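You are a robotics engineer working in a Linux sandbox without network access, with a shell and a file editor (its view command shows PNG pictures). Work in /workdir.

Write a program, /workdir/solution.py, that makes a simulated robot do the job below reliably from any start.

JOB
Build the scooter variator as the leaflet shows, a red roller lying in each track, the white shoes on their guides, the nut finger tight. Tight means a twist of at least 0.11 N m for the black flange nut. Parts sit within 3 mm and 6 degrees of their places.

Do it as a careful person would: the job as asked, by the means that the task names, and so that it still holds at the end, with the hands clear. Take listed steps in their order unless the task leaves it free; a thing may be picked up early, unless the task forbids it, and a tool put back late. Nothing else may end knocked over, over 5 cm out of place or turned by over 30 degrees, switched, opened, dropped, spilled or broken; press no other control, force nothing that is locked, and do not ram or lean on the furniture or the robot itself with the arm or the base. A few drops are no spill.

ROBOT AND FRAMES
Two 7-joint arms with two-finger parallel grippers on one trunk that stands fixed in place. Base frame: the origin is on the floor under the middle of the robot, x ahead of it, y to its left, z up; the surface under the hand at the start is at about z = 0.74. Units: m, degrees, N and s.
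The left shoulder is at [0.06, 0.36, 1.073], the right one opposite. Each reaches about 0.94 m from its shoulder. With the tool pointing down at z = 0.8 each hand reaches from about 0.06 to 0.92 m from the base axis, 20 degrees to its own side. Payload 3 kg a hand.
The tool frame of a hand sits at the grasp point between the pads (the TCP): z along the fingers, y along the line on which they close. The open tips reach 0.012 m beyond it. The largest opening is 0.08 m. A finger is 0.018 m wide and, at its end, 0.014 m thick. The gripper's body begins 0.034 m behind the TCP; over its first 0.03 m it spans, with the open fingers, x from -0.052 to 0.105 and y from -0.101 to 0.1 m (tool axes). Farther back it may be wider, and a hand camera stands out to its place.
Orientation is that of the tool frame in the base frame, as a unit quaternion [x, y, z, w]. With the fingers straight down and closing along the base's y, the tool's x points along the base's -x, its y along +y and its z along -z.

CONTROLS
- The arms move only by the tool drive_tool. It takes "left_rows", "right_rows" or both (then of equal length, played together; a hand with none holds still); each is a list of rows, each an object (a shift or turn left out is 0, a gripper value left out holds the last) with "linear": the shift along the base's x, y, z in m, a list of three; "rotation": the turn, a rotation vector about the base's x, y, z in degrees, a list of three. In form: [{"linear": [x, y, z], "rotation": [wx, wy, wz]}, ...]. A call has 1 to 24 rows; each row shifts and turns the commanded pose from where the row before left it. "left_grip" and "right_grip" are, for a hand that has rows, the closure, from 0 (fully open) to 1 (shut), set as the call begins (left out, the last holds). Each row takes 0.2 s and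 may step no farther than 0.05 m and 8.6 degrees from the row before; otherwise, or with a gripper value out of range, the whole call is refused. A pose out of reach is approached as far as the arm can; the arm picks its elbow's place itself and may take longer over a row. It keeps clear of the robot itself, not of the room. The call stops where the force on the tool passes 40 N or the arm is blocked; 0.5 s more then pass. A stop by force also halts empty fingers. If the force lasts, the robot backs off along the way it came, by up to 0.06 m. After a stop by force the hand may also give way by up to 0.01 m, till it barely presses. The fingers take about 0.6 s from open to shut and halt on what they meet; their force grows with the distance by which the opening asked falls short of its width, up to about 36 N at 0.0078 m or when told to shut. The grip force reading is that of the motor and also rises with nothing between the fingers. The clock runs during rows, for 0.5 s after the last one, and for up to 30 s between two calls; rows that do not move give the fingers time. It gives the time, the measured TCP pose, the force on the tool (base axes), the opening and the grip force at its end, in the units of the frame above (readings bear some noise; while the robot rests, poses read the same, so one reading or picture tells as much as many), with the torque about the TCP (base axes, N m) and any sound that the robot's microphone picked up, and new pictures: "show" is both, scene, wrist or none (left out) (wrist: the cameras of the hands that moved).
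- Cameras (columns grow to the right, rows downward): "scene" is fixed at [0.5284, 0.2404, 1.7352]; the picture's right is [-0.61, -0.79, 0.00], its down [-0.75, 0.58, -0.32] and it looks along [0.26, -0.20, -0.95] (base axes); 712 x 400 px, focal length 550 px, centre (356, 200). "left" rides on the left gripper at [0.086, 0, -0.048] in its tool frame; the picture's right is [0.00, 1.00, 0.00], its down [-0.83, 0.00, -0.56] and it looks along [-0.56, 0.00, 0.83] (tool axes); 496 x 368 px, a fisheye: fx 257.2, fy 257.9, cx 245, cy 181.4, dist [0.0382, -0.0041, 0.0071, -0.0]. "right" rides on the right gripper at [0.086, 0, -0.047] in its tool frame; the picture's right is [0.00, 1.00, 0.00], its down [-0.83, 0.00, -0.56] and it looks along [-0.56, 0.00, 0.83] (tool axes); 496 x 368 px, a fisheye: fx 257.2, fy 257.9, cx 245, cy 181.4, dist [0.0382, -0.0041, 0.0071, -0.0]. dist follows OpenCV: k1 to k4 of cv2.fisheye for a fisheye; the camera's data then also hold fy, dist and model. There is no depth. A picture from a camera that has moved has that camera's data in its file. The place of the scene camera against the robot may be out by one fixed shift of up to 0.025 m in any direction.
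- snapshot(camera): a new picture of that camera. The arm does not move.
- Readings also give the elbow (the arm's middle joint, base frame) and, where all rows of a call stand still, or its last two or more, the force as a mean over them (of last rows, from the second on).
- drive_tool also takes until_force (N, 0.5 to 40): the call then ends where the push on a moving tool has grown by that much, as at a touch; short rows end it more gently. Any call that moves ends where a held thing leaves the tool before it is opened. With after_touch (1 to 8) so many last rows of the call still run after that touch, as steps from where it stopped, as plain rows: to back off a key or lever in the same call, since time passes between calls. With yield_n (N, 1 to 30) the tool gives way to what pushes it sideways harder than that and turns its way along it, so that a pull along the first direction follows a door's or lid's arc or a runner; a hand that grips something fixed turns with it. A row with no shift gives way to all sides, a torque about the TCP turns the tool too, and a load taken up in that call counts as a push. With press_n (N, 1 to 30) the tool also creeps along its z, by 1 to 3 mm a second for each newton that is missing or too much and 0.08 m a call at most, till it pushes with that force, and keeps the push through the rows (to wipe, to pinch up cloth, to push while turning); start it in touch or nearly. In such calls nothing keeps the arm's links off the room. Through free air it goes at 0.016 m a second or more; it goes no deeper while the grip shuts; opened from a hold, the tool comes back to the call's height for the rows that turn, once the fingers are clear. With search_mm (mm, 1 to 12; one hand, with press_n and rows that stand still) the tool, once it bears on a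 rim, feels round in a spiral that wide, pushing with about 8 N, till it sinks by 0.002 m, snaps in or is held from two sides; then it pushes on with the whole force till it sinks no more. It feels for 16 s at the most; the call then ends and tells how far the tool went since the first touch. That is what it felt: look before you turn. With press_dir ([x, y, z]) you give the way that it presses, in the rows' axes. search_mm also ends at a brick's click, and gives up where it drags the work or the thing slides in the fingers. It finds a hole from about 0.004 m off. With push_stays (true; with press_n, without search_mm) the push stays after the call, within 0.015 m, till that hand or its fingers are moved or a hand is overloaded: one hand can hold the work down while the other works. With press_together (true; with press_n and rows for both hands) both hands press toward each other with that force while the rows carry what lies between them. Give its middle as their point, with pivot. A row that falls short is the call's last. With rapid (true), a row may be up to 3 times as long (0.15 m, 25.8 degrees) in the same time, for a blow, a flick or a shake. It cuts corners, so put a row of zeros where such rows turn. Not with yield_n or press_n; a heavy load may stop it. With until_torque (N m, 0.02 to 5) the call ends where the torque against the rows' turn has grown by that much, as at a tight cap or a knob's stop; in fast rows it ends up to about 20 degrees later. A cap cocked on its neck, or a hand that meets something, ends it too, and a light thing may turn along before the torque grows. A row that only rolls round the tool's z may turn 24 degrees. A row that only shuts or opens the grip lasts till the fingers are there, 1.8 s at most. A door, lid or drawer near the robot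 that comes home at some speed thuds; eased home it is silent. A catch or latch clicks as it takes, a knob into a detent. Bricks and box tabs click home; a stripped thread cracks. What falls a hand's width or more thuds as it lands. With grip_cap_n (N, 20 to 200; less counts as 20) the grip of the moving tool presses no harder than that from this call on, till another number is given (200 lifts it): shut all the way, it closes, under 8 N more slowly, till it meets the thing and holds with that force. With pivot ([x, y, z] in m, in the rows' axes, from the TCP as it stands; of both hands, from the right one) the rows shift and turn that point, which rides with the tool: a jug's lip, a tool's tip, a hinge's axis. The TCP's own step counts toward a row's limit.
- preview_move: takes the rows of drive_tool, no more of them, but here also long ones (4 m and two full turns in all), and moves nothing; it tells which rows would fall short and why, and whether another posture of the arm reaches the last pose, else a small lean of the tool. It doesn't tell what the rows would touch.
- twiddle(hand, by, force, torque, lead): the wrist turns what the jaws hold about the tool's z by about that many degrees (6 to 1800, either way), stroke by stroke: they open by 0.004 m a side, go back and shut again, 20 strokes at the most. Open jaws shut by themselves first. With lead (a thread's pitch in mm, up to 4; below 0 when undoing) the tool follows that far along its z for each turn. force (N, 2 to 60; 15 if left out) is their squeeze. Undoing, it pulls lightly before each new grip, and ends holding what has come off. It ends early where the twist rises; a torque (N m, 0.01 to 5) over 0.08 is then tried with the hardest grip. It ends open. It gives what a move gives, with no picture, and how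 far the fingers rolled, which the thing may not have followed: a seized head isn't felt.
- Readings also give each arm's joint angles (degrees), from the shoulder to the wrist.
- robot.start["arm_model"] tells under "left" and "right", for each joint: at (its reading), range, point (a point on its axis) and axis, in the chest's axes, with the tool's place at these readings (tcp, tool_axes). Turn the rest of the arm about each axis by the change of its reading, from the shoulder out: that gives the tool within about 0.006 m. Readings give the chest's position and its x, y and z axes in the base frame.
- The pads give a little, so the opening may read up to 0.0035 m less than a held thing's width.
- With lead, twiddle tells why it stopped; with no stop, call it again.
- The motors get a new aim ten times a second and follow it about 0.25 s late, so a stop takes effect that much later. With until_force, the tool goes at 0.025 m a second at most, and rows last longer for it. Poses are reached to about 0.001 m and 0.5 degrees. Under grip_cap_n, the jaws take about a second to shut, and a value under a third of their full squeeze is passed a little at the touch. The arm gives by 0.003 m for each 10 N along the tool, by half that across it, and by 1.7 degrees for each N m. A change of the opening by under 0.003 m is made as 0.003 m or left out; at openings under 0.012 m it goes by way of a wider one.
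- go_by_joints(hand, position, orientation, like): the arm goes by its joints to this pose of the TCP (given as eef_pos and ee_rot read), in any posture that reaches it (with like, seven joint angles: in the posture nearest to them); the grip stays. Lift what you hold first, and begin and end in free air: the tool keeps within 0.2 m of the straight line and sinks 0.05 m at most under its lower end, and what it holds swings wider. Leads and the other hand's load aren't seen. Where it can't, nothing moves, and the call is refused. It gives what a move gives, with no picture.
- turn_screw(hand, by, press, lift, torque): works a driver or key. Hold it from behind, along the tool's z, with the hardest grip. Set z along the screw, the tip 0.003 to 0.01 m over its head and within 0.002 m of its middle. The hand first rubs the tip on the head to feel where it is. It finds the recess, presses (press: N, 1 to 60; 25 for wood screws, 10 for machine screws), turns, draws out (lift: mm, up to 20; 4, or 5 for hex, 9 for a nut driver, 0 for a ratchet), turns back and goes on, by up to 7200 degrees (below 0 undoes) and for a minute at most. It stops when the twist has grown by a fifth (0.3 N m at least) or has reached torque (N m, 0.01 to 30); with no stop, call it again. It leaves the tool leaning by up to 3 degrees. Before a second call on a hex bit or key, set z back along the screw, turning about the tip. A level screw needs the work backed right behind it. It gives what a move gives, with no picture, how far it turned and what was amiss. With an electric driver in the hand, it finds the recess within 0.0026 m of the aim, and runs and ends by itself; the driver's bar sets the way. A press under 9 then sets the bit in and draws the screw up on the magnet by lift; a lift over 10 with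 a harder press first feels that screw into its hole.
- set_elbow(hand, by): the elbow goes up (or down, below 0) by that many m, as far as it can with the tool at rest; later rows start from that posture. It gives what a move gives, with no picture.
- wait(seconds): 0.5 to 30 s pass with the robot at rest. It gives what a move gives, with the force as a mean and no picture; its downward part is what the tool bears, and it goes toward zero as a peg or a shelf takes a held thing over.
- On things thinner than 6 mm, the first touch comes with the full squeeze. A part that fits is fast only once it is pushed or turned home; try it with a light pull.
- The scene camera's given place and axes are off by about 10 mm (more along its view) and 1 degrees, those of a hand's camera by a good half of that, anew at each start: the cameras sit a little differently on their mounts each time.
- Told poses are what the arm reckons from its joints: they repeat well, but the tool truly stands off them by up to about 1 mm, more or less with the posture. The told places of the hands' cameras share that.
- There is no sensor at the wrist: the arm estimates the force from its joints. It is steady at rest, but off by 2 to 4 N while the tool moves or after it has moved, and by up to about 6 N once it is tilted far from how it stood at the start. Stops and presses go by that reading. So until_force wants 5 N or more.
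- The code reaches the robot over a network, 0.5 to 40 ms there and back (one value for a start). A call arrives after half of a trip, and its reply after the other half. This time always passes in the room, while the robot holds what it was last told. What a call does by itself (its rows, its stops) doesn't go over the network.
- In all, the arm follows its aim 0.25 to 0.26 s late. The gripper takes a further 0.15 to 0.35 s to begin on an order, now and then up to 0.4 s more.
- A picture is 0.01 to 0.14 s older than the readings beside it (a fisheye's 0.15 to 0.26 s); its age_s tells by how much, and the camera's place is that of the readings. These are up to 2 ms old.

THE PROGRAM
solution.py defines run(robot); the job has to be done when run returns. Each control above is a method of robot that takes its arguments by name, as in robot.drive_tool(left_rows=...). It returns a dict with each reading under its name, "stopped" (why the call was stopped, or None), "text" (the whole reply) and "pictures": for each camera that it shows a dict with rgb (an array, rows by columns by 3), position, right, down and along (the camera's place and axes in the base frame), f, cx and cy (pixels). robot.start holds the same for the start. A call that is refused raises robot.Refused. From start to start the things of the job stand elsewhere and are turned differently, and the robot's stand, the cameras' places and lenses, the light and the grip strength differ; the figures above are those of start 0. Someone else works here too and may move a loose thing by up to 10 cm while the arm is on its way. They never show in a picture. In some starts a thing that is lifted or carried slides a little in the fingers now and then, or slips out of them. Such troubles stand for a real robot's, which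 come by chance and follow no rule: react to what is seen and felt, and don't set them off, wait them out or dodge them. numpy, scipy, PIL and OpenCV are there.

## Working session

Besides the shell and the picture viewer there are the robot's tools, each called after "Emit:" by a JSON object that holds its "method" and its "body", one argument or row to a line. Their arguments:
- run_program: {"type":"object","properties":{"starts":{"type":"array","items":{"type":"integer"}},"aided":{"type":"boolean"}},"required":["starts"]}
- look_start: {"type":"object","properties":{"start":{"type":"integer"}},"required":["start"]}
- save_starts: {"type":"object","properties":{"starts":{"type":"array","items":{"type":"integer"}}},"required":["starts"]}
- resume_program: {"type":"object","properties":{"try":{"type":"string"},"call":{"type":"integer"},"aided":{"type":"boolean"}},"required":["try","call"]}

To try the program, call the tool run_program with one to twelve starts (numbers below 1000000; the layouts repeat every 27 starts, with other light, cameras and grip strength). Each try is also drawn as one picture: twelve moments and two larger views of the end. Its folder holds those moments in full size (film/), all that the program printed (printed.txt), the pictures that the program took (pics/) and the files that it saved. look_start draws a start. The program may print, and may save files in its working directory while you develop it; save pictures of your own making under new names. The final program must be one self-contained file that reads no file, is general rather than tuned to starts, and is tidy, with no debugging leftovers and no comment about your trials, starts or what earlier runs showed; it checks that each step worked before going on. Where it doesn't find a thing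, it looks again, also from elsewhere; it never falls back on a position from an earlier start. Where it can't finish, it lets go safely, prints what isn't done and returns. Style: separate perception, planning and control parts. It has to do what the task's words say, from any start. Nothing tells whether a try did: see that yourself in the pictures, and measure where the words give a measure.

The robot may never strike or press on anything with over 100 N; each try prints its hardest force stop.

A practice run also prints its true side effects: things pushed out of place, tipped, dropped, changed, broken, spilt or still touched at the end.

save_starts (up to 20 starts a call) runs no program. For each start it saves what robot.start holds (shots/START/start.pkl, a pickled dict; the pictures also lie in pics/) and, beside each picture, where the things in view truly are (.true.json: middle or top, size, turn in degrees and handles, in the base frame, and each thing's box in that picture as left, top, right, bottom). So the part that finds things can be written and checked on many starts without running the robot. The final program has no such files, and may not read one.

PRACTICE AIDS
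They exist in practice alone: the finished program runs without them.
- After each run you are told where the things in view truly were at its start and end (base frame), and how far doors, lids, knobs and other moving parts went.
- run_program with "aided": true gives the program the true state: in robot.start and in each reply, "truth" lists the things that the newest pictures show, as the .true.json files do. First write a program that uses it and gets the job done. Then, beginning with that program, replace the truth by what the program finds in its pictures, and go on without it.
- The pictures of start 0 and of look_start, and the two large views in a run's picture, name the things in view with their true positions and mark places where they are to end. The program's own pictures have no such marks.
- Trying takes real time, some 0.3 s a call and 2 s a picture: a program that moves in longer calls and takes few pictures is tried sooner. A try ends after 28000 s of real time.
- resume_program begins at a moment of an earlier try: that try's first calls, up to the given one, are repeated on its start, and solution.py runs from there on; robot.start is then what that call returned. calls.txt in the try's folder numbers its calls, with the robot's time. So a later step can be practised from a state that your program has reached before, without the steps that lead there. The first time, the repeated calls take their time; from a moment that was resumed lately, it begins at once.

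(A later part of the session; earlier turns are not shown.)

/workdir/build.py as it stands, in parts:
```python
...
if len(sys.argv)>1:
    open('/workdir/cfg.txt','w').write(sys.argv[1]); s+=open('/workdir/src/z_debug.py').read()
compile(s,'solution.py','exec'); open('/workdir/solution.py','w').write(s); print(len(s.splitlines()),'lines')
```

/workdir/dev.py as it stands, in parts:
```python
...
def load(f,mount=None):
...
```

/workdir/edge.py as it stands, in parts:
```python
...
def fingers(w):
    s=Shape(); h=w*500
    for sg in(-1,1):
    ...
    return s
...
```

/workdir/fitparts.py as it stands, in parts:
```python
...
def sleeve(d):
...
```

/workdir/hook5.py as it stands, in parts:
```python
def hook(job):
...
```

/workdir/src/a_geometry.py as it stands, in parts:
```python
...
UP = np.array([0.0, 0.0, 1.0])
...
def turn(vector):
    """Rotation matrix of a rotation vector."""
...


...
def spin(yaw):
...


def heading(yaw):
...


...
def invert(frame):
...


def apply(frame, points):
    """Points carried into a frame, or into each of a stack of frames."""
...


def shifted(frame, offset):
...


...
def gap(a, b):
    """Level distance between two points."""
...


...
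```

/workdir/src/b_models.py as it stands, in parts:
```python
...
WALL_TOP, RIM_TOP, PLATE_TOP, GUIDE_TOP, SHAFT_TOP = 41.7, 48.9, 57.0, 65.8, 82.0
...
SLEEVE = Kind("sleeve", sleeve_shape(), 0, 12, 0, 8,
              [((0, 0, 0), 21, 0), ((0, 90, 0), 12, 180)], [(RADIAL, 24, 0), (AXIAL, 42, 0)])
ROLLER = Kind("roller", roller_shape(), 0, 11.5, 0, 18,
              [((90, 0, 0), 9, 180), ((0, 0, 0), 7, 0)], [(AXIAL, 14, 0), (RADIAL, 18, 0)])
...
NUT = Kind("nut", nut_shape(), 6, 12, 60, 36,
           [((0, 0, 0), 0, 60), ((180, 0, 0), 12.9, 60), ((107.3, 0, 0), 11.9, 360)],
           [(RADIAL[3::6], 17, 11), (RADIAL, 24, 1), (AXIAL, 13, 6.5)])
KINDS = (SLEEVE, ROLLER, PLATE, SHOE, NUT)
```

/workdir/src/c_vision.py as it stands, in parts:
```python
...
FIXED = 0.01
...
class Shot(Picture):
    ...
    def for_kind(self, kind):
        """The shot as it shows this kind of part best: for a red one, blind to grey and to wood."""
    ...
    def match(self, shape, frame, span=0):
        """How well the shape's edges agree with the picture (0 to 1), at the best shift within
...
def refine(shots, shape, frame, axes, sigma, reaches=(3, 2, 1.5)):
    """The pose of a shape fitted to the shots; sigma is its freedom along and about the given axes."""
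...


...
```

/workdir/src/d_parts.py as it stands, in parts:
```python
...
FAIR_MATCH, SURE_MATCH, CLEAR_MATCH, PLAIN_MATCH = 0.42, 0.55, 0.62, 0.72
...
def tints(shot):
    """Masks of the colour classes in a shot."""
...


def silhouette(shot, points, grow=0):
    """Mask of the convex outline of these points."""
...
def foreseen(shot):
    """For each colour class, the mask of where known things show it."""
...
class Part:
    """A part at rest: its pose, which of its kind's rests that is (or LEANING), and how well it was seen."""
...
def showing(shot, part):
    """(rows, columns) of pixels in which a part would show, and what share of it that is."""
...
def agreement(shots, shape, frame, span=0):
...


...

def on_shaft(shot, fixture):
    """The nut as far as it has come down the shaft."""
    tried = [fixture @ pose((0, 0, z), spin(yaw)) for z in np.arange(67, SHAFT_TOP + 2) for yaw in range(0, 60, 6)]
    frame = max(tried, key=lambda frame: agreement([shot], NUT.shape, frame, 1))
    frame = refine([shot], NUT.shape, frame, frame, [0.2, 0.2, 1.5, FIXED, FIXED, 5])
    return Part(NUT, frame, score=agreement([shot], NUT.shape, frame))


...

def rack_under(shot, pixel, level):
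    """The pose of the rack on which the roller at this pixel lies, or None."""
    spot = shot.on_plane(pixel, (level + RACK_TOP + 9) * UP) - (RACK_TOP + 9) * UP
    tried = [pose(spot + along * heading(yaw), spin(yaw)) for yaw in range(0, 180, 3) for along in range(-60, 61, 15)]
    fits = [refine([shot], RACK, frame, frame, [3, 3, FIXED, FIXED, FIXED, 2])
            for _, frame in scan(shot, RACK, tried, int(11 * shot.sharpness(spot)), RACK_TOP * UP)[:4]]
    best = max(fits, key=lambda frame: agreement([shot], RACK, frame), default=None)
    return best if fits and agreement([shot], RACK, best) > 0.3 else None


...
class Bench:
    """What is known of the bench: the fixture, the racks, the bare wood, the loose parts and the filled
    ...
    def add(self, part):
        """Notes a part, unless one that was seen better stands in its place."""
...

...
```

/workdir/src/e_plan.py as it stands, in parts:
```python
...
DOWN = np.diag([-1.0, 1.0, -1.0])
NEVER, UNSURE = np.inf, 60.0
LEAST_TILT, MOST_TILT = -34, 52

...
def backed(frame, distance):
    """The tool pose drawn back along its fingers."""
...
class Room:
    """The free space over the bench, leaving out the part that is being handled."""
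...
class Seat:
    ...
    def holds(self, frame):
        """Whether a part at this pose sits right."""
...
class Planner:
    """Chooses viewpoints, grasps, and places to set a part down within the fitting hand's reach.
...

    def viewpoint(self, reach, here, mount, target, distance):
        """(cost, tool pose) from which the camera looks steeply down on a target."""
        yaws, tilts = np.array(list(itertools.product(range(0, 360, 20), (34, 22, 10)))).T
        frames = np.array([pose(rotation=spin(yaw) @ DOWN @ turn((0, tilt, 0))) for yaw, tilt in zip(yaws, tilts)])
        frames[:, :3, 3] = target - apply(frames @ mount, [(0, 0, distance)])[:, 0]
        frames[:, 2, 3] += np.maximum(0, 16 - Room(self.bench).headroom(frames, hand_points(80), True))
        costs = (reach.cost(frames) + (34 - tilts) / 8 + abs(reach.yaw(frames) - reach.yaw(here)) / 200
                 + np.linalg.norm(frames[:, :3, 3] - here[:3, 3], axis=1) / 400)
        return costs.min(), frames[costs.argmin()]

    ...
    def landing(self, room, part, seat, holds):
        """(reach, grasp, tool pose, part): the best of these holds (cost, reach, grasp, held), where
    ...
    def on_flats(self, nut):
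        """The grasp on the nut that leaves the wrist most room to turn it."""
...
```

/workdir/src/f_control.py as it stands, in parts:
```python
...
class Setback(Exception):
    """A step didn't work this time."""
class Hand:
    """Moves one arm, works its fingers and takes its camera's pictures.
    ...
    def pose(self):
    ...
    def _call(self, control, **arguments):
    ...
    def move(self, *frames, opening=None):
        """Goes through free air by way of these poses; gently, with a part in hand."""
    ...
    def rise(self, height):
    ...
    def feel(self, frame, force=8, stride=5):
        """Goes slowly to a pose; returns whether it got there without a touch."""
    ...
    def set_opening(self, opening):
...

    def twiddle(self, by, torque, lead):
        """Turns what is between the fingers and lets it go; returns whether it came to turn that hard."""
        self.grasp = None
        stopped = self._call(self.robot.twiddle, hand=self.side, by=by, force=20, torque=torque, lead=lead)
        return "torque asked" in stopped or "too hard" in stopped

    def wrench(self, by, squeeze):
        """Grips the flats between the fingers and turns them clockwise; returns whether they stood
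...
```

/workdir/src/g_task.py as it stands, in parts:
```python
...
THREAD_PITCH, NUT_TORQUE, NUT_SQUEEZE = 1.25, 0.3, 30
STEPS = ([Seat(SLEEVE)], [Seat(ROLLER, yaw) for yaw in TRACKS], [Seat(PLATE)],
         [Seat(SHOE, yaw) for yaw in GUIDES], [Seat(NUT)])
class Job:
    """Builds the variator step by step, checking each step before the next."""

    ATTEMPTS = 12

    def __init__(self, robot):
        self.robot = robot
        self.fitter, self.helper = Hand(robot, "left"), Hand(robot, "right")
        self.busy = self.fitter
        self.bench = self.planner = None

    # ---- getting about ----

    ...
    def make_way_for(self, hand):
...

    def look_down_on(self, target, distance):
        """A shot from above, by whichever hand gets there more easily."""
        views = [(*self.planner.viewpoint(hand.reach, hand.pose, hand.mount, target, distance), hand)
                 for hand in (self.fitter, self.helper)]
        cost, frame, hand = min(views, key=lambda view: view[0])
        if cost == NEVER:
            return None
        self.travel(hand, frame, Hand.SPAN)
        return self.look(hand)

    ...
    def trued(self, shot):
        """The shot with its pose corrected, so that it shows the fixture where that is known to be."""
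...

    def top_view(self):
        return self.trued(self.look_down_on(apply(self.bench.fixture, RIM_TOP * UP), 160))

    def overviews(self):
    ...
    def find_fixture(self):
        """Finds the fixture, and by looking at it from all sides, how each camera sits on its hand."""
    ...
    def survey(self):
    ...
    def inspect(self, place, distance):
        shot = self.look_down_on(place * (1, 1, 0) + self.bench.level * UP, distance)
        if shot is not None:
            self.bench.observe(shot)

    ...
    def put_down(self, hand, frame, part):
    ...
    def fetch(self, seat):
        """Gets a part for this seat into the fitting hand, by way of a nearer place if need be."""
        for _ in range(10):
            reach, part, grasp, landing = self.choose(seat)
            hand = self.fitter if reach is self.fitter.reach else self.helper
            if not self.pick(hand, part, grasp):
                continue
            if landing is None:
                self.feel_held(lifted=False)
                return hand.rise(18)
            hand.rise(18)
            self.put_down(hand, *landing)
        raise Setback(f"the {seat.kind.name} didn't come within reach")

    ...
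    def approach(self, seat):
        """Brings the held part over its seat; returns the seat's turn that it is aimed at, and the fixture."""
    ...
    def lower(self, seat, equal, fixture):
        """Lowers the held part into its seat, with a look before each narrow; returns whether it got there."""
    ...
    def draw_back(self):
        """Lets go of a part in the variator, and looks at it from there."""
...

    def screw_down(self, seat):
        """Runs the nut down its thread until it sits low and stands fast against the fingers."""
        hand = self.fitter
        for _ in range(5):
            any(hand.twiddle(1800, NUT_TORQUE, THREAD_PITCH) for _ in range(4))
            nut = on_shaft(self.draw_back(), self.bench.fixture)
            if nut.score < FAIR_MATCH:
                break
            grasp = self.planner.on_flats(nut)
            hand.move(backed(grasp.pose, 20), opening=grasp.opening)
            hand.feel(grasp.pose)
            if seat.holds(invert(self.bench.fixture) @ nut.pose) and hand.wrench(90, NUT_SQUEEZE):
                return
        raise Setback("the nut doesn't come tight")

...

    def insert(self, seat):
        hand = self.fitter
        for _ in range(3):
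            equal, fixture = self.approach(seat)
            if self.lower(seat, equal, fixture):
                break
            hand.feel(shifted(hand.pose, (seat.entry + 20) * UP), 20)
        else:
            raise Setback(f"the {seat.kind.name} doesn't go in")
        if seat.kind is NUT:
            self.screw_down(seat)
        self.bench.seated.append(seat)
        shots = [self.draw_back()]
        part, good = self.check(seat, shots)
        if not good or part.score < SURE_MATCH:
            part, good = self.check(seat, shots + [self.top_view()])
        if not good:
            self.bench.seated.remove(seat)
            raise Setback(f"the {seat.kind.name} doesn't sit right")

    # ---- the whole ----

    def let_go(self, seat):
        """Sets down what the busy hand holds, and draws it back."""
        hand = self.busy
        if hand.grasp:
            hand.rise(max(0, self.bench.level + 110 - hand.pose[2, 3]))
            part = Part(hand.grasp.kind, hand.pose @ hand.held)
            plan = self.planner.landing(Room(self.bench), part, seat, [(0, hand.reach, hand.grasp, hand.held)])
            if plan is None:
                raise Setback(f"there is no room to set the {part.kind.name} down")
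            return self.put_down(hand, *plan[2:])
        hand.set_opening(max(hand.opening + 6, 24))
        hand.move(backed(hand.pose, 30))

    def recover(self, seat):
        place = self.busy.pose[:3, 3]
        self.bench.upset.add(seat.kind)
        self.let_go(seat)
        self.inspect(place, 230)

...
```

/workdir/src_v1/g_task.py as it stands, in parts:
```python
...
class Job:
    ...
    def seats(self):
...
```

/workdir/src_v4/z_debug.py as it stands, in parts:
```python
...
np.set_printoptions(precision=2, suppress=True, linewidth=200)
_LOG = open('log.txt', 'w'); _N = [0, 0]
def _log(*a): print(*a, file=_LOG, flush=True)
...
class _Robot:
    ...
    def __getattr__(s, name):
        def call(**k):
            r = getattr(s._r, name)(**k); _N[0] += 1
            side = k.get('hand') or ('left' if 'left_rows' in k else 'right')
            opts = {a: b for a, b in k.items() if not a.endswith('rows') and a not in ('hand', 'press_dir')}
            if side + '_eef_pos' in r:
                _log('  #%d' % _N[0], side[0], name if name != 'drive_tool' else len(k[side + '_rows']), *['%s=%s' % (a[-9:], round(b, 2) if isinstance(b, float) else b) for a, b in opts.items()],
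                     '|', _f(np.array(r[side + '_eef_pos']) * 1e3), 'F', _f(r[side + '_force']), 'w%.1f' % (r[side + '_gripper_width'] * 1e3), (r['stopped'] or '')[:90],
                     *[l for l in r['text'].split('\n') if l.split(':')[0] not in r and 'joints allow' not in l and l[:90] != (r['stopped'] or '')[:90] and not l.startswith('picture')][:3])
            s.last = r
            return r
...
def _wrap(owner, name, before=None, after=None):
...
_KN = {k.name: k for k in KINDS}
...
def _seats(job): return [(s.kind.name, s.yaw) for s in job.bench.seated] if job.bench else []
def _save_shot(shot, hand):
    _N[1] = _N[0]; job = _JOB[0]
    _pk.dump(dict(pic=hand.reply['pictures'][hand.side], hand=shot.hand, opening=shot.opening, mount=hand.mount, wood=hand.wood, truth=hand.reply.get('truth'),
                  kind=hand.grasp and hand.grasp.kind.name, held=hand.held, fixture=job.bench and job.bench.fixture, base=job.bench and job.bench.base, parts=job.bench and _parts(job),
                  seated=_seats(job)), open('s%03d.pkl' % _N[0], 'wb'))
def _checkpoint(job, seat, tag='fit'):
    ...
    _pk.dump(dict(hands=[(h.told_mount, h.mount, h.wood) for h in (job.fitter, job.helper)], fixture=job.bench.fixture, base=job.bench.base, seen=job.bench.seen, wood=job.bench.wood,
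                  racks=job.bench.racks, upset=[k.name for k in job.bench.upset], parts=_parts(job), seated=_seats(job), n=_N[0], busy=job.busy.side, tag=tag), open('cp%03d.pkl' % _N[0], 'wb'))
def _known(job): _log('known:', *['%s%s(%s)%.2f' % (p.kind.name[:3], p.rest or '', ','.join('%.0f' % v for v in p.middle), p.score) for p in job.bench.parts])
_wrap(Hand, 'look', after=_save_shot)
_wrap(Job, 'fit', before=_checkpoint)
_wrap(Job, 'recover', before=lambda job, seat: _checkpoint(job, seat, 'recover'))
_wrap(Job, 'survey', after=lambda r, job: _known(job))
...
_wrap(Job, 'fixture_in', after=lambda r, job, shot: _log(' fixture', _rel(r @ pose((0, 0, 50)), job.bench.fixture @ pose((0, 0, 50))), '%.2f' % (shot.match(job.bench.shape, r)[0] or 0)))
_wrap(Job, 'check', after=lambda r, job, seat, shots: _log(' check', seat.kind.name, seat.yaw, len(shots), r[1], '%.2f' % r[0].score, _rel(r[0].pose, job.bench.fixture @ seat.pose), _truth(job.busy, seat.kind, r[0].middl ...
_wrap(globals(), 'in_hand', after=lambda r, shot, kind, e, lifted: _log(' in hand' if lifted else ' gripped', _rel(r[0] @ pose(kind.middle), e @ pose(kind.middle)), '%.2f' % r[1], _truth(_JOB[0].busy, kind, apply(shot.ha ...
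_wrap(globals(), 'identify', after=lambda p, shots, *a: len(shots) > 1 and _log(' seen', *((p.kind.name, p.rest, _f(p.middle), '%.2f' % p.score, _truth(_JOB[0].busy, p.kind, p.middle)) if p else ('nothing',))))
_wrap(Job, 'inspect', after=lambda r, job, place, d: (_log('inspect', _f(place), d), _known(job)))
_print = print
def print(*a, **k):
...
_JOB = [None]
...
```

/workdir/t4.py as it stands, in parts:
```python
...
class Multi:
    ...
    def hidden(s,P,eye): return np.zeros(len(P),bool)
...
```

View /workdir/tmp/a.png

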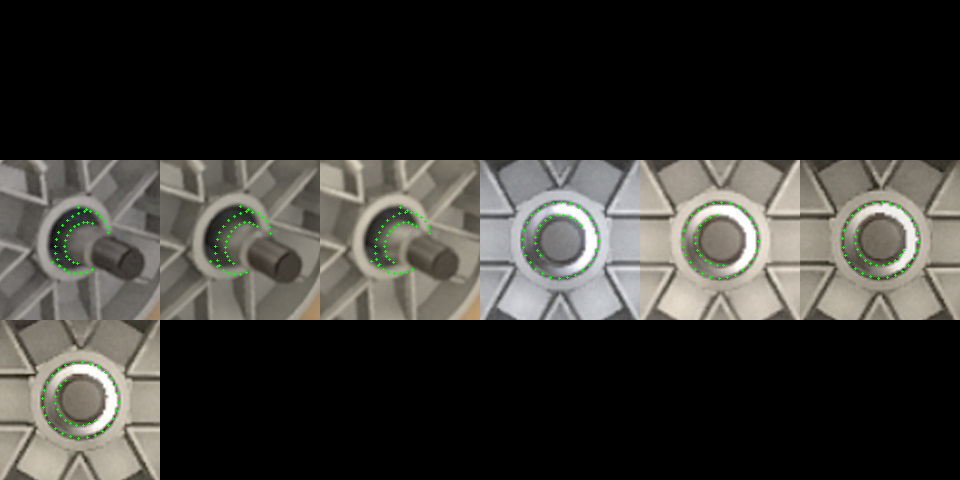

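```bash
cd /workdir; cp -r src src_v5; python - <<'EOF'
import re
def sub(f,a,b,n=1):
    s=open(f).read(); assert s.count(a)>=1,(f,a); open(f,'w').write(s.replace(a,b) if n==0 else s.replace(a,b,n))
f='src/d_parts.py'
s=open(f).read()
a=s.index('def on_shaft('); b=s.index('def rack_under(')
s=s[:a]+'''def on_shaft(shots, fixture):
    """The nut as far as it has come down the shaft. It takes a slanting shot to tell that."""
    tried = [fixture @ pose((0, 0, z), spin(yaw)) for z in np.arange(67, SHAFT_TOP + 2) for yaw in range(0, 60, 6)]
    frame = max(tried, key=lambda frame: agreement(shots, NUT.shape, frame, 1))
    frame = refine(shots, NUT.shape, frame, frame, [0.2, 0.2, 1.5, FIXED, FIXED, 5])
    return Part(NUT, frame, score=min(agreement([shot], NUT.shape, frame) for shot in shots))


def red_overlap(shot, part):
    """How well the red in a shot fills a roller's outline without spilling over it; None if it is hidden."""
    pixels, share = showing(shot, part)
    red, outline = tints(shot)["red"], silhouette(shot, part.points, 3)
    spill = red & silhouette(shot, part.points, 9) & ~outline & ~foreseen(shot)["red"]
    return np.mean(red[pixels]) - 4 * spill.sum() / outline.sum() if share > 0.6 else None


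def hub_is_filled(shot, sleeve):
    """Whether a shot from above shows the sleeve's bright top, where an empty hub has a dark gap."""
    def brightness(radius, z):
        ring = apply(sleeve.pose, [radius * heading(yaw) + z * UP for yaw in range(0, 360, 5)])
        columns, rows = np.rint(shot.pixels(ring)).astype(int).T
        return np.median(shot.image[rows, columns].mean(-1))

    return brightness(10, 20.6) > 0.7 * brightness(15, 12.1)


def on_seat(shots, kind, frame):
    """The part that should be at this pose, refitted to the shots; the first is the steepest."""
    part = Part(kind, refine([shot.for_kind(kind) for shot in shots], kind.shape, frame, pose(apply(frame, kind.middle)),
                             [0.6, 0.6, 0.6, 0.7, 0.7, 2]))
    scores = [red_overlap(shot, part) if kind is ROLLER else shot.match(kind.shape, part.pose)[0] for shot in shots]
    part.score = np.mean([score for score in scores if score is not None] or [0.0])
    part.score *= kind is not SLEEVE or hub_is_filled(shots[0], part)
    return part


'''+s[b:]
open(f,'w').write(s)

f='src/e_plan.py'
sub(f,'''    def viewpoint(self, reach, here, mount, target, distance):
        """(cost, tool pose) from which the camera looks steeply down on a target."""
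        yaws, tilts = np.array(list(itertools.product(range(0, 360, 20), (34, 22, 10)))).T
        frames = np.array([pose(rotation=spin(yaw) @ DOWN @ turn((0, tilt, 0))) for yaw, tilt in zip(yaws, tilts)])
''','''    def viewpoint(self, reach, here, mount, target, distance, slant):
        """(cost, tool pose) from which the camera looks down on a target, at this slant or a little more."""
        yaws, extras = np.array(list(itertools.product(range(0, 360, 20), (0, 12, 24)))).T
        frames = np.array([pose(rotation=spin(yaw) @ DOWN @ turn((0, CAMERA_SLANT - slant - extra, 0)))
                           for yaw, extra in zip(yaws, extras)])
''')
sub(f,'(34 - tilts) / 8','extras / 8')
sub(f,'LEAST_TILT, MOST_TILT = -34, 52','LEAST_TILT, MOST_TILT, CAMERA_SLANT = -34, 52, 34')

f='src/g_task.py'
s=open(f).read()
s=s.replace('feel_held','measure_held')
s=s.replace('''    def look_down_on(self, target, distance):
        """A shot from above, by whichever hand gets there more easily."""
        views = [(*self.planner.viewpoint(hand.reach, hand.pose, hand.mount, target, distance), hand)
                 for hand in (self.fitter, self.helper)]
''','''    def look_down_on(self, hands, target, distance, slant=0):
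        """A shot from above, by whichever of the hands gets there more easily; None if none does."""
        views = [(*self.planner.viewpoint(hand.reach, hand.pose, hand.mount, target, distance, slant), hand)
                 for hand in hands]
''')
s=s.replace('''    def top_view(self):
        return self.trued(self.look_down_on(apply(self.bench.fixture, RIM_TOP * UP), 160))
''','''    def view_of_variator(self, distance, slant):
        shot = self.look_down_on([self.fitter], apply(self.bench.fixture, PLATE_TOP * UP), distance, slant)
        if shot is None:
            raise Setback("the variator is out of reach")
        return self.trued(shot)
''')
s=s.replace('shot = self.look_down_on(place * (1, 1, 0) + self.bench.level * UP, distance)','shot = self.look_down_on([self.fitter, self.helper], place * (1, 1, 0) + self.bench.level * UP, distance)')
a=s.index('    def screw_down(')
s=s[:a]+'''    def insert(self, seat):
        hand = self.fitter
        for _ in range(3):
            equal, fixture = self.approach(seat)
            if self.lower(seat, equal, fixture):
                break
            hand.feel(shifted(hand.pose, (seat.entry + 20) * UP), 20)
        else:
            raise Setback(f"the {seat.kind.name} doesn't go in")
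        if seat.kind is NUT:
            hand.twiddle(NUT_TORQUE, THREAD_PITCH)
        self.bench.seated.append(seat)
        if self.evidence(seat, [self.draw_back()]) < SURE_MATCH:
            self.verify([seat])

    def tighten(self, seat):
        """Turns the nut until it sits low on its thread and stands fast against the fingers."""
        hand = self.fitter
        for _ in range(6):
            nut = on_shaft([self.view_of_variator(125, CAMERA_SLANT)], self.bench.fixture)
            if nut.score < FAIR_MATCH:
                break
            grasp = self.planner.on_flats(nut)
            hand.move(shifted(grasp.pose, (hand.pose[2, 3] - grasp.pose[2, 3]) * UP), backed(grasp.pose, 20),
                      opening=grasp.opening)
            hand.feel(grasp.pose)
            tight = seat.holds(invert(self.bench.fixture) @ nut.pose) and hand.wrench(90, NUT_SQUEEZE)
            if not tight:
                hand.twiddle(NUT_TORQUE, THREAD_PITCH)
            hand.rise(40)
            if tight:
                return
        raise Setback("the nut doesn't come tight")

    # ---- checking ----

    def evidence(self, seat, shots):
        """How clearly the shots show a part that sits right in a seat, or the nut on its thread."""
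        if seat.kind is NUT:
            return on_shaft(shots, self.bench.fixture).score
        part = on_seat(shots, seat.kind, self.bench.fixture @ seat.pose)
        return part.score * seat.holds(invert(self.bench.fixture) @ part.pose)

    def review(self, seats):
        """Looks at the variator from above and from the side, and notes which of these seats are filled."""
        shots = [self.view_of_variator(150, 0), self.view_of_variator(125, CAMERA_SLANT)]
        filled = [seat for seat in seats
                  if self.evidence(seat, shots) > (FAIR_MATCH if seat in self.bench.seated else SURE_MATCH)]
        self.bench.seated = [seat for seat in self.bench.seated if seat not in seats] + filled

    def verify(self, seats):
        self.review(seats)
        if self.unfilled(seats):
            raise Setback(f"a {seats[0].kind.name} doesn't sit right")

    def unfilled(self, seats):
        return [seat for seat in seats if self.bench is None or seat not in self.bench.seated]

    # ---- the whole ----

    def let_go(self):
        """Sets down what the busy hand holds, and draws it back."""
        hand = self.busy
        if hand.grasp:
            hand.rise(max(0, self.bench.level + 110 - hand.pose[2, 3]))
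            part = Part(hand.grasp.kind, hand.pose @ hand.held)
            seat = STEPS[KINDS.index(part.kind)][0]
            plan = self.planner.landing(Room(self.bench), part, seat, [(0, hand.reach, hand.grasp, hand.held)])
            if plan is None:
                raise Setback(f"there is no room to set the {part.kind.name} down")
            return self.put_down(hand, *plan[2:])
        hand.set_opening(min(max(hand.opening + 6, 24), Hand.SPAN))
        hand.move(backed(hand.pose, 30))

    def recover(self, seats):
        """After a setback: frees the hand, and looks at how things lie where it happened."""
        place = self.busy.pose[:3, 3]
        self.bench.upset.add(seats[0].kind)
        self.let_go()
        if gap(place, self.bench.fixture[:3, 3]) < 120:
            self.review(seats)
        if self.unfilled(seats):
            self.inspect(place, 230)

    def complete(self, seats):
        """Does one step of the leaflet."""
        for attempt in range(self.ATTEMPTS + len(seats)):
            try:
                if attempt:
                    self.recover(seats)
                for seat in self.unfilled(seats):
                    self.fetch(seat)
                    self.insert(seat)
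                if seats[0].kind is NUT:
                    self.tighten(seats[0])
                return self.verify(seats)
            except Setback as setback:
                print(f"Setback: {setback}.")
        raise Setback(f"the {seats[0].kind.name} step keeps going wrong")

    def stand_clear(self):
        """Leaves both hands empty and away from the work, as far as that can be done."""
        for action in [self.let_go] * bool(self.busy.grasp) + [
                functools.partial(self.park, hand) for hand in (self.busy, self.fitter, self.helper)]:
            try:
                action()
            except Setback as setback:
                print(f"Setback: {setback}.")

    def run(self):
        try:
            if self.bench is None:
                self.bench = self.find_fixture()
                self.planner = Planner(self.bench, self.fitter.reach, self.helper.reach)
                self.survey()
            while self.steps:
                self.complete(self.steps[0])
                self.steps.pop(0)
            print("The variator is built and its nut is tight.")
        except Setback as setback:
            left = [f"{seats[0].kind.name} ({len(self.unfilled(seats))} of {len(seats)} not in place)" for seats in self.steps]
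            print(f"Giving up, as {setback}. Not done: {', '.join(left)}, tightening the nut.")
        finally:
            self.stand_clear()


def run(robot):
    Job(robot).run()
'''
s=s.replace('''    ATTEMPTS = 12
''','''    ATTEMPTS = 10
''').replace('''        self.bench = self.planner = None
''','''        self.bench = self.planner = None
        self.steps = list(STEPS)
''')
open(f,'w').write(s)

f='src/f_control.py'
sub(f,'''    def twiddle(self, by, torque, lead):
        """Turns what is between the fingers and lets it go; returns whether it came to turn that hard."""
        self.grasp = None
        stopped = self._call(self.robot.twiddle, hand=self.side, by=by, force=20, torque=torque, lead=lead)
        return "torque asked" in stopped or "too hard" in stopped
''','''    def twiddle(self, torque, lead):
        """Runs what is between the fingers down its thread until it turns that hard, and lets it go."""
        self.grasp = None
        for _ in range(4):
            stopped = self._call(self.robot.twiddle, hand=self.side, by=1800, force=20, torque=torque, lead=lead)
            if "torque asked" in stopped or "too hard" in stopped:
                break
''')
EOF
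grep -n "twiddle" runs/022_start2/log.txt | cut -c1-330; python lg.py 022_start2 380 402
```

```text
543:  #381 l twiddle by=1800 force=20 torque=0.3 lead=1.25 | 784.9 60.0 828.9 F -2.5 0.3 -0.1 w26.8 
544:  #382 l twiddle by=1800 force=20 torque=0.3 lead=1.25 | 785.2 59.8 826.2 F -0.8 0.7 0.9 w26.8 
545:  #383 l twiddle by=1800 force=20 torque=0.3 lead=1.25 | 784.9 58.8 826.2 F -1.9 0.6 0.9 w27.6 the twist at the wrist rose to the torque asked for
  #380 l 2 press_n=10 search_mm=2 | 784.9 59.8 833.0 F -0.5 0.8 1.4 w16.4 stopped in row 2 (left hand): it sank and bears again, or is held from two sides; the comm
  #381 l twiddle by=1800 force=20 torque=0.3 lead=1.25 | 784.9 60.0 828.9 F -2.5 0.3 -0.1 w26.8
  #382 l twiddle by=1800 force=20 torque=0.3 lead=1.25 | 785.2 59.8 826.2 F -0.8 0.7 0.9 w26.8
  #383 l twiddle by=1800 force=20 torque=0.3 lead=1.25 | 784.9 58.8 826.2 F -1.9 0.6 0.9 w27.6 the twist at the wrist rose to the torque asked for
  #384 l 3 left_grip=0.58 | 784.9 58.8 826.2 F -2.0 0.6 1.0 w33.5
  #385 l 3 | 784.5 59.1 871.9 F -2.0 1.0 -0.3 w33.5
  #386 l 3 left_grip=0.38 | 784.6 59.1 870.9 F -1.3 1.1 0.0 w50.4
  #387 l 1 show=wrist | 784.6 59.1 870.9 F -1.3 1.0 0.0 w50.4
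 fixture 0.3 0.1 0.2 / 0.0 0.1 0.0 0.68
  #388 l 9 left_grip=0.64 | 785.1 58.8 844.4 F -0.2 0.6 0.3 w29.4
  #389 l 6 til_force=8 | 785.0 58.7 825.0 F -0.5 1.0 0.7 w29.4
  #390 l 7 rip_cap_n=30 left_grip=1.0 | 785.4 59.5 825.0 F 0.4 3.7 1.0 w16.4
  #391 l 8 | 784.9 59.8 824.9 F 0.7 4.7 1.3 w17.7
  #392 l 3 rip_cap_n=200 left_grip=0.65 | 784.7 58.9 825.0 F -0.8 1.3 -0.7 w28.6
  #393 l 3 left_grip=0.57 | 784.7 58.9 825.0 F -0.8 1.5 -0.7 w34.6
  #394 l 3 | 784.7 58.8 869.6 F -2.1 -0.2 0.1 w34.6
  #395 l 3 left_grip=0.38 | 784.7 58.7 869.5 F -2.1 -0.3 0.0 w49.7
  #396 l 1 show=wrist | 784.7 58.7 869.5 F -2.0 -0.2 0.1 w49.7
 fixture 0.4 0.4 0.3 / -0.0 0.1 0.0 0.74
 check nut 0 1 True 0.72 0.0 0.0 -0.1 / -0.0 0.0 28.7 true 0.2 1.0 0.9 yaw 60
  #397 l 17 left_grip=0.0 | 762.2 26.6 855.5 F 0.7 1.5 -0.4 w79.8
  #398 l 1 show=wrist | 762.2 26.7 855.3 F 0.7 1.6 -0.3 w79.8
 fixture 0.5 0.3 0.1 / -0.0 0.0 0.1 0.84
 check nut 0 1 False 0.76 -0.1 0.0 8.6 / -0.0 -0.0 30.7 true 0.4 1.0 -7.9 yaw 60
  #399 l 23 | 499.4 420.3 1001.7 F -0.5 0.6 0.8 w79.8
end; real time 457
```

```bash
cd /workdir; python - <<'EOF'
def sub(f,a,b):
    s=open(f).read(); assert s.count(a)==1,(f,a,s.count(a)); open(f,'w').write(s.replace(a,b))
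f='src/g_task.py'
sub(f,'''            if self.bench is None:
                self.bench = self.find_fixture()
                self.planner = Planner(self.bench, self.fitter.reach, self.helper.reach)
                self.survey()
''','''            self.prepare()
''')
sub(f,'''    def let_go(self):''','''    def prepare(self):
        self.bench = self.find_fixture()
        self.planner = Planner(self.bench, self.fitter.reach, self.helper.reach)
        self.survey()

    def let_go(self):''')
f='src/z_debug.py'
s=open(f).read()
s=s.replace('''        def call(**k):
            r = getattr(s._r, name)(**k); _N[0] += 1
''','''        def call(**k):
            if name == 'drive_tool' and _DROP and _DROP[0]:
                _DROP.clear(); key = [a for a in k if a.endswith('rows')][0]; side = key[:-5]; rows = k[key]
                n = int(_RNG[0].integers(0, max(1, len(rows) - 2))); _log('*** DROP at row', n, 'of', len(rows))
                if n: call(**{key: rows[:n]})
                call(**{key: rows[n:n + 3], side + '_grip': 0.4})
                r = dict(call(**{key: [Hand.STILL] * 2, side + '_grip': 0.55})); r['stopped'] = 'left the tool'; return r
            r = getattr(s._r, name)(**k); _N[0] += 1
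''')
s=s.replace("_LOG = open","_DROP = []; _RNG = []; _CFG = {}\n_LOG = open")
s=s.replace("seated=_seats(job)), open('s%03d.pkl'","seated=_seats(job), racks=job.bench and job.bench.racks, upset=job.bench and [k.name for k in job.bench.upset]), open('s%03d.pkl'")
s=s.replace("busy=job.busy.side, tag=tag)","busy=job.busy.side, tag=tag, steps=len(job.steps), letdowns=job.planner.letdowns)")
s=s.replace("_wrap(Job, 'fit', before=_checkpoint)","_wrap(Job, 'fetch', before=_checkpoint)")
s=s.replace("lambda job, seat: _checkpoint(job, seat, 'recover'))","lambda job, seats: _checkpoint(job, seats[0], 'recover'))")
a=s.index("_wrap(Job, 'check'"); b=s.index("_wrap(globals(), 'in_hand'")
s=s[:a]+"""_wrap(Job, 'evidence', after=lambda r, job, seat, shots: _log(' evidence', seat.kind.name, seat.yaw, len(shots), '%.2f' % r))
def _maybe_drop(job, hand, goal, opening=None):
    left = _CFG.get('drops', {})
    if hand.grasp and left.get(hand.grasp.kind.name[:3], 0) > 0 and _RNG[0].random() < _CFG.get('p', 0.6):
        left[hand.grasp.kind.name[:3]] -= 1; job.make_way_for(hand); _DROP.append(True)
_wrap(Job, 'travel', before=_maybe_drop)
"""+s[b:]
s=s.replace("_wrap(globals(), 'identify', after=lambda p, shots, *a:","_wrap(Bench, 'identify', after=lambda p, bench, shots, *a:")
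a=s.index("def run(robot):")
s=s[:a]+'''def run(robot):
    robot = _Robot(robot); cfg = _CFG; cfg.update(eval(open('/workdir/cfg.txt').read()))
    _RNG.append(np.random.default_rng(cfg.get('seed', 0) + int(abs(robot.start['left_eef_pos'][0]) * 1e5)))
    cp = None
    if robot.start.get('clock', 0) > 0.5:
        cp = _pk.load(open('/workdir/' + cfg['cp'], 'rb')); _N[0] = cp['n']
        robot.start = dict(robot.start); robot.start['pictures'] = {s: robot._r.snapshot(camera=s)['pictures'][s] for s in ('left', 'right')}; _N[0] += 2
    job = _JOB[0] = Job(robot)
    if cp:
        for h, v in zip((job.fitter, job.helper), cp['hands']): h.told_mount, h.mount, h.wood = v
        job.bench = Bench(cp['fixture'], cp['base']); job.bench.seen, job.bench.wood = cp['seen'], cp['wood']
        job.bench.racks = cp['racks']; job.bench.upset = {_KN[k] for k in cp.get('upset', [])}
        job.bench.parts = [Part(_KN[n], *r) for n, *r in cp['parts']]
        job.planner = Planner(job.bench, job.fitter.reach, job.helper.reach); job.planner.letdowns = cp['letdowns']
        job.bench.seated = [s for seats in STEPS for s in seats if (s.kind.name, s.yaw) in cp['seated']]
        job.busy = job.fitter if cp['busy'] == 'left' else job.helper
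        job.steps = job.steps[-cp['steps']:]
        job.prepare = (lambda: job.recover(job.steps[0])) if cp['tag'] == 'recover' else (lambda: None)
    if 'upto' in cfg: job.steps = [s for s in job.steps if STEPS.index(s) < cfg['upto']]
    if 'attempts' in cfg: Job.ATTEMPTS = cfg['attempts']
    if 'hook' in cfg:
        exec(open('/workdir/' + cfg['hook']).read(), globals())
        try: hook(job)
        except SystemExit: return
    t0 = _time.time()
    try: job.run()
    except Exception: _log(_tb.format_exc()); _print(_tb.format_exc()[-200:])
    _log('end; real time %.0f' % (_time.time() - t0), 'clock', robot.last.get('clock'))
'''
s=s.replace("steps=len(job.steps)","steps=len(STEPS) - STEPS.index(job.steps[0])")
open(f,'w').write(s)
EOF
python build.py "{'attempts':4}"
```

```text
2129 lines
```

Emit:
{"method": "run_program", "body": {
  "starts": [8,9,10,11],
  "aided": true
}}

```text
start 8: the program ran to its end; ended at 872 s after 387 calls; force stops 0; side effects: none; picture: runs/025_start8/film.png
truly, at the start (base frame, m): pulley sleeve middle [0.762, -0.104, 0.761], turned -114.0 degrees; ramp plate middle [0.854, -0.09, 0.747], turned -72.0 degrees; red roller weight middle [0.755, 0.38, 0.757], turned -90.0 degrees; red roller weight middle [0.757, 0.33, 0.757], turned -90.0 degrees; red roller weight middle [0.755, 0.28, 0.757], turned -90.0 degrees; red roller weight middle [0.855, 0.38, 0.757], turned -90.0 degrees; red roller weight middle [0.855, 0.33, 0.757], turned -90.0 degrees; red roller weight middle [0.855, 0.28, 0.757], turned -90.0 degrees; white guide shoe middle [0.755, -0.145, 0.749], turned 3.0 degrees; white guide shoe middle [0.677, -0.125, 0.749], turned -27.0 degrees; white guide shoe middle [0.684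, -0.183, 0.749], turned 22.0 degrees; black flange nut middle [0.873, -0.266, 0.746], turned -65.0 degrees
truly, at the end (base frame, m): ramp plate middle [0.785, 0.06, 0.801], turned 30.0 degrees; white guide shoe middle [0.765, 0.026, 0.799], turned -120.0 degrees; white guide shoe middle [0.825, 0.06, 0.799], turned 0.0 degrees; white guide shoe middle [0.766, 0.095, 0.799], turned 120.0 degrees; black flange nut middle [0.785, 0.06, 0.815], turned 120.0 degrees; black damper rubber middle [0.685, -0.492, 0.754], turned -90.0 degrees; black damper rubber middle [0.685, -0.577, 0.754], turned -90.0 degrees; black damper rubber middle [0.81, -0.492, 0.754], turned -90.0 degrees; black damper rubber middle [0.81, -0.577, 0.754], turned -90.0 degrees
#386 The variator is built and its nut is tight.

start 9: the program ran to its end; ended at 876 s after 393 calls; force stops 0; side effects: none; picture: runs/025_start9/film.png
truly, at the start (base frame, m): pulley sleeve middle [0.662, -0.08, 0.761], turned -66.0 degrees; ramp plate middle [0.838, -0.074, 0.747], turned -93.0 degrees; red roller weight middle [0.755, 0.38, 0.757], turned -90.0 degrees; red roller weight middle [0.749, 0.306, 0.757], turned -90.0 degrees; red roller weight middle [0.755, 0.28, 0.757], turned -90.0 degrees; red roller weight middle [0.853, 0.358, 0.757], turned -90.0 degrees; red roller weight middle [0.855, 0.33, 0.757], turned -90.0 degrees; red roller weight middle [0.855, 0.28, 0.757], turned -90.0 degrees; white guide shoe middle [0.891, -0.186, 0.749], turned -5.0 degrees; white guide shoe middle [0.649, -0.201, 0.749], turned 13.0 degrees; white guide shoe middle [0.77, -0.168, 0.749], turned -23.0 degrees; black flange nut middle [0.812, -0.278, 0.746], turned -117.0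 degrees
truly, at the end (base frame, m): ramp plate middle [0.785, 0.06, 0.801], turned 29.0 degrees; white guide shoe middle [0.766, 0.095, 0.799], turned 120.0 degrees; white guide shoe middle [0.825, 0.06, 0.799], turned -1.0 degrees; white guide shoe middle [0.765, 0.026, 0.799], turned -121.0 degrees; black flange nut middle [0.785, 0.06, 0.815], turned -122.0 degrees; black damper rubber middle [0.685, -0.492, 0.754], turned -90.0 degrees; black damper rubber middle [0.685, -0.577, 0.754], turned -90.0 degrees; black damper rubber middle [0.81, -0.492, 0.754], turned -90.0 degrees; black damper rubber middle [0.81, -0.577, 0.754], turned -90.0 degrees
#392 The variator is built and its nut is tight.

start 10: the program ran to its end; ended at 901 s after 381 calls; force stops 0; side effects: none; picture: runs/025_start10/film.png
truly, at the start (base frame, m): pulley sleeve middle [0.673, 0.036, 0.761], turned -57.0 degrees; ramp plate middle [0.898, -0.089, 0.747], turned -125.0 degrees; red roller weight middle [0.755, 0.38, 0.757], turned -90.0 degrees; red roller weight middle [0.765, 0.354, 0.757], turned -88.0 degrees; red roller weight middle [0.755, 0.28, 0.757], turned -90.0 degrees; red roller weight middle [0.858, 0.38, 0.757], turned -90.0 degrees; red roller weight middle [0.855, 0.33, 0.757], turned -90.0 degrees; red roller weight middle [0.855, 0.28, 0.757], turned -90.0 degrees; white guide shoe middle [0.657, -0.073, 0.749], turned -7.0 degrees; white guide shoe middle [0.662, -0.209, 0.749], turned 31.0 degrees; white guide shoe middle [0.673, -0.15, 0.749], turned -29.0 degrees; black flange nut middle [0.716, -0.18, 0.746], turned -107.0 degrees; black damper rubber middle [0.685, -0.492, 0.754], turned -90.0 degrees
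truly, at the end (base frame, m): ramp plate middle [0.785, 0.06, 0.801], turned 28.0 degrees; red roller weight middle [0.762, 0.048, 0.778], turned 30.0 degrees; white guide shoe middle [0.766, 0.095, 0.799], turned 120.0 degrees; white guide shoe middle [0.765, 0.026, 0.799], turned -120.0 degrees; white guide shoe middle [0.825, 0.059, 0.799], turned 0.0 degrees; black flange nut middle [0.785, 0.06, 0.815], turned -123.0 degrees; black damper rubber middle [0.685, -0.492, 0.754], turned -90.0 degrees; black damper rubber middle [0.685, -0.577, 0.754], turned -90.0 degrees; black damper rubber middle [0.81, -0.492, 0.754], turned -90.0 degrees; black damper rubber middle [0.81, -0.577, 0.754], turned -90.0 degrees
#333 Setback: the nut slipped out of the fingers.
#380 The variator is built and its nut is tight.

start 11: the program ran to its end; ended at 874 s after 400 calls; force stops 0; side effects: none; picture: runs/025_start11/film.png
truly, at the start (base frame, m): pulley sleeve middle [0.656, -0.046, 0.761], turned -60.0 degrees; ramp plate middle [0.831, -0.108, 0.747], turned -80.0 degrees; red roller weight middle [0.755, 0.38, 0.757], turned -90.0 degrees; red roller weight middle [0.747, 0.33, 0.757], turned -91.0 degrees; red roller weight middle [0.755, 0.28, 0.757], turned -90.0 degrees; red roller weight middle [0.855, 0.38, 0.757], turned -90.0 degrees; red roller weight middle [0.855, 0.33, 0.757], turned -90.0 degrees; red roller weight middle [0.855, 0.28, 0.757], turned -90.0 degrees; white guide shoe middle [0.746, -0.162, 0.749], turned 25.0 degrees; white guide shoe middle [0.823, -0.194, 0.749], turned 22.0 degrees; white guide shoe middle [0.689, -0.29, 0.749], turned 5.0 degrees; black flange nut middle [0.898, -0.203, 0.746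], turned -91.0 degrees; black damper rubber middle [0.685, -0.492, 0.754], turned -90.0 degrees; black damper rubber middle [0.81, -0.492, 0.754], turned -90.0 degrees
truly, at the end (base frame, m): ramp plate middle [0.785, 0.06, 0.801], turned 29.0 degrees; white guide shoe middle [0.765, 0.026, 0.799], turned -120.0 degrees; white guide shoe middle [0.825, 0.06, 0.799], turned 0.0 degrees; white guide shoe middle [0.765, 0.095, 0.799], turned 120.0 degrees; black flange nut middle [0.785, 0.06, 0.815], turned 64.0 degrees; black damper rubber middle [0.685, -0.492, 0.754], turned -90.0 degrees; black damper rubber middle [0.685, -0.577, 0.754], turned -90.0 degrees; black damper rubber middle [0.81, -0.492, 0.754], turned -90.0 degrees; black damper rubber middle [0.81, -0.577, 0.754], turned -90.0 degrees
#399 The variator is built and its nut is tight.
```

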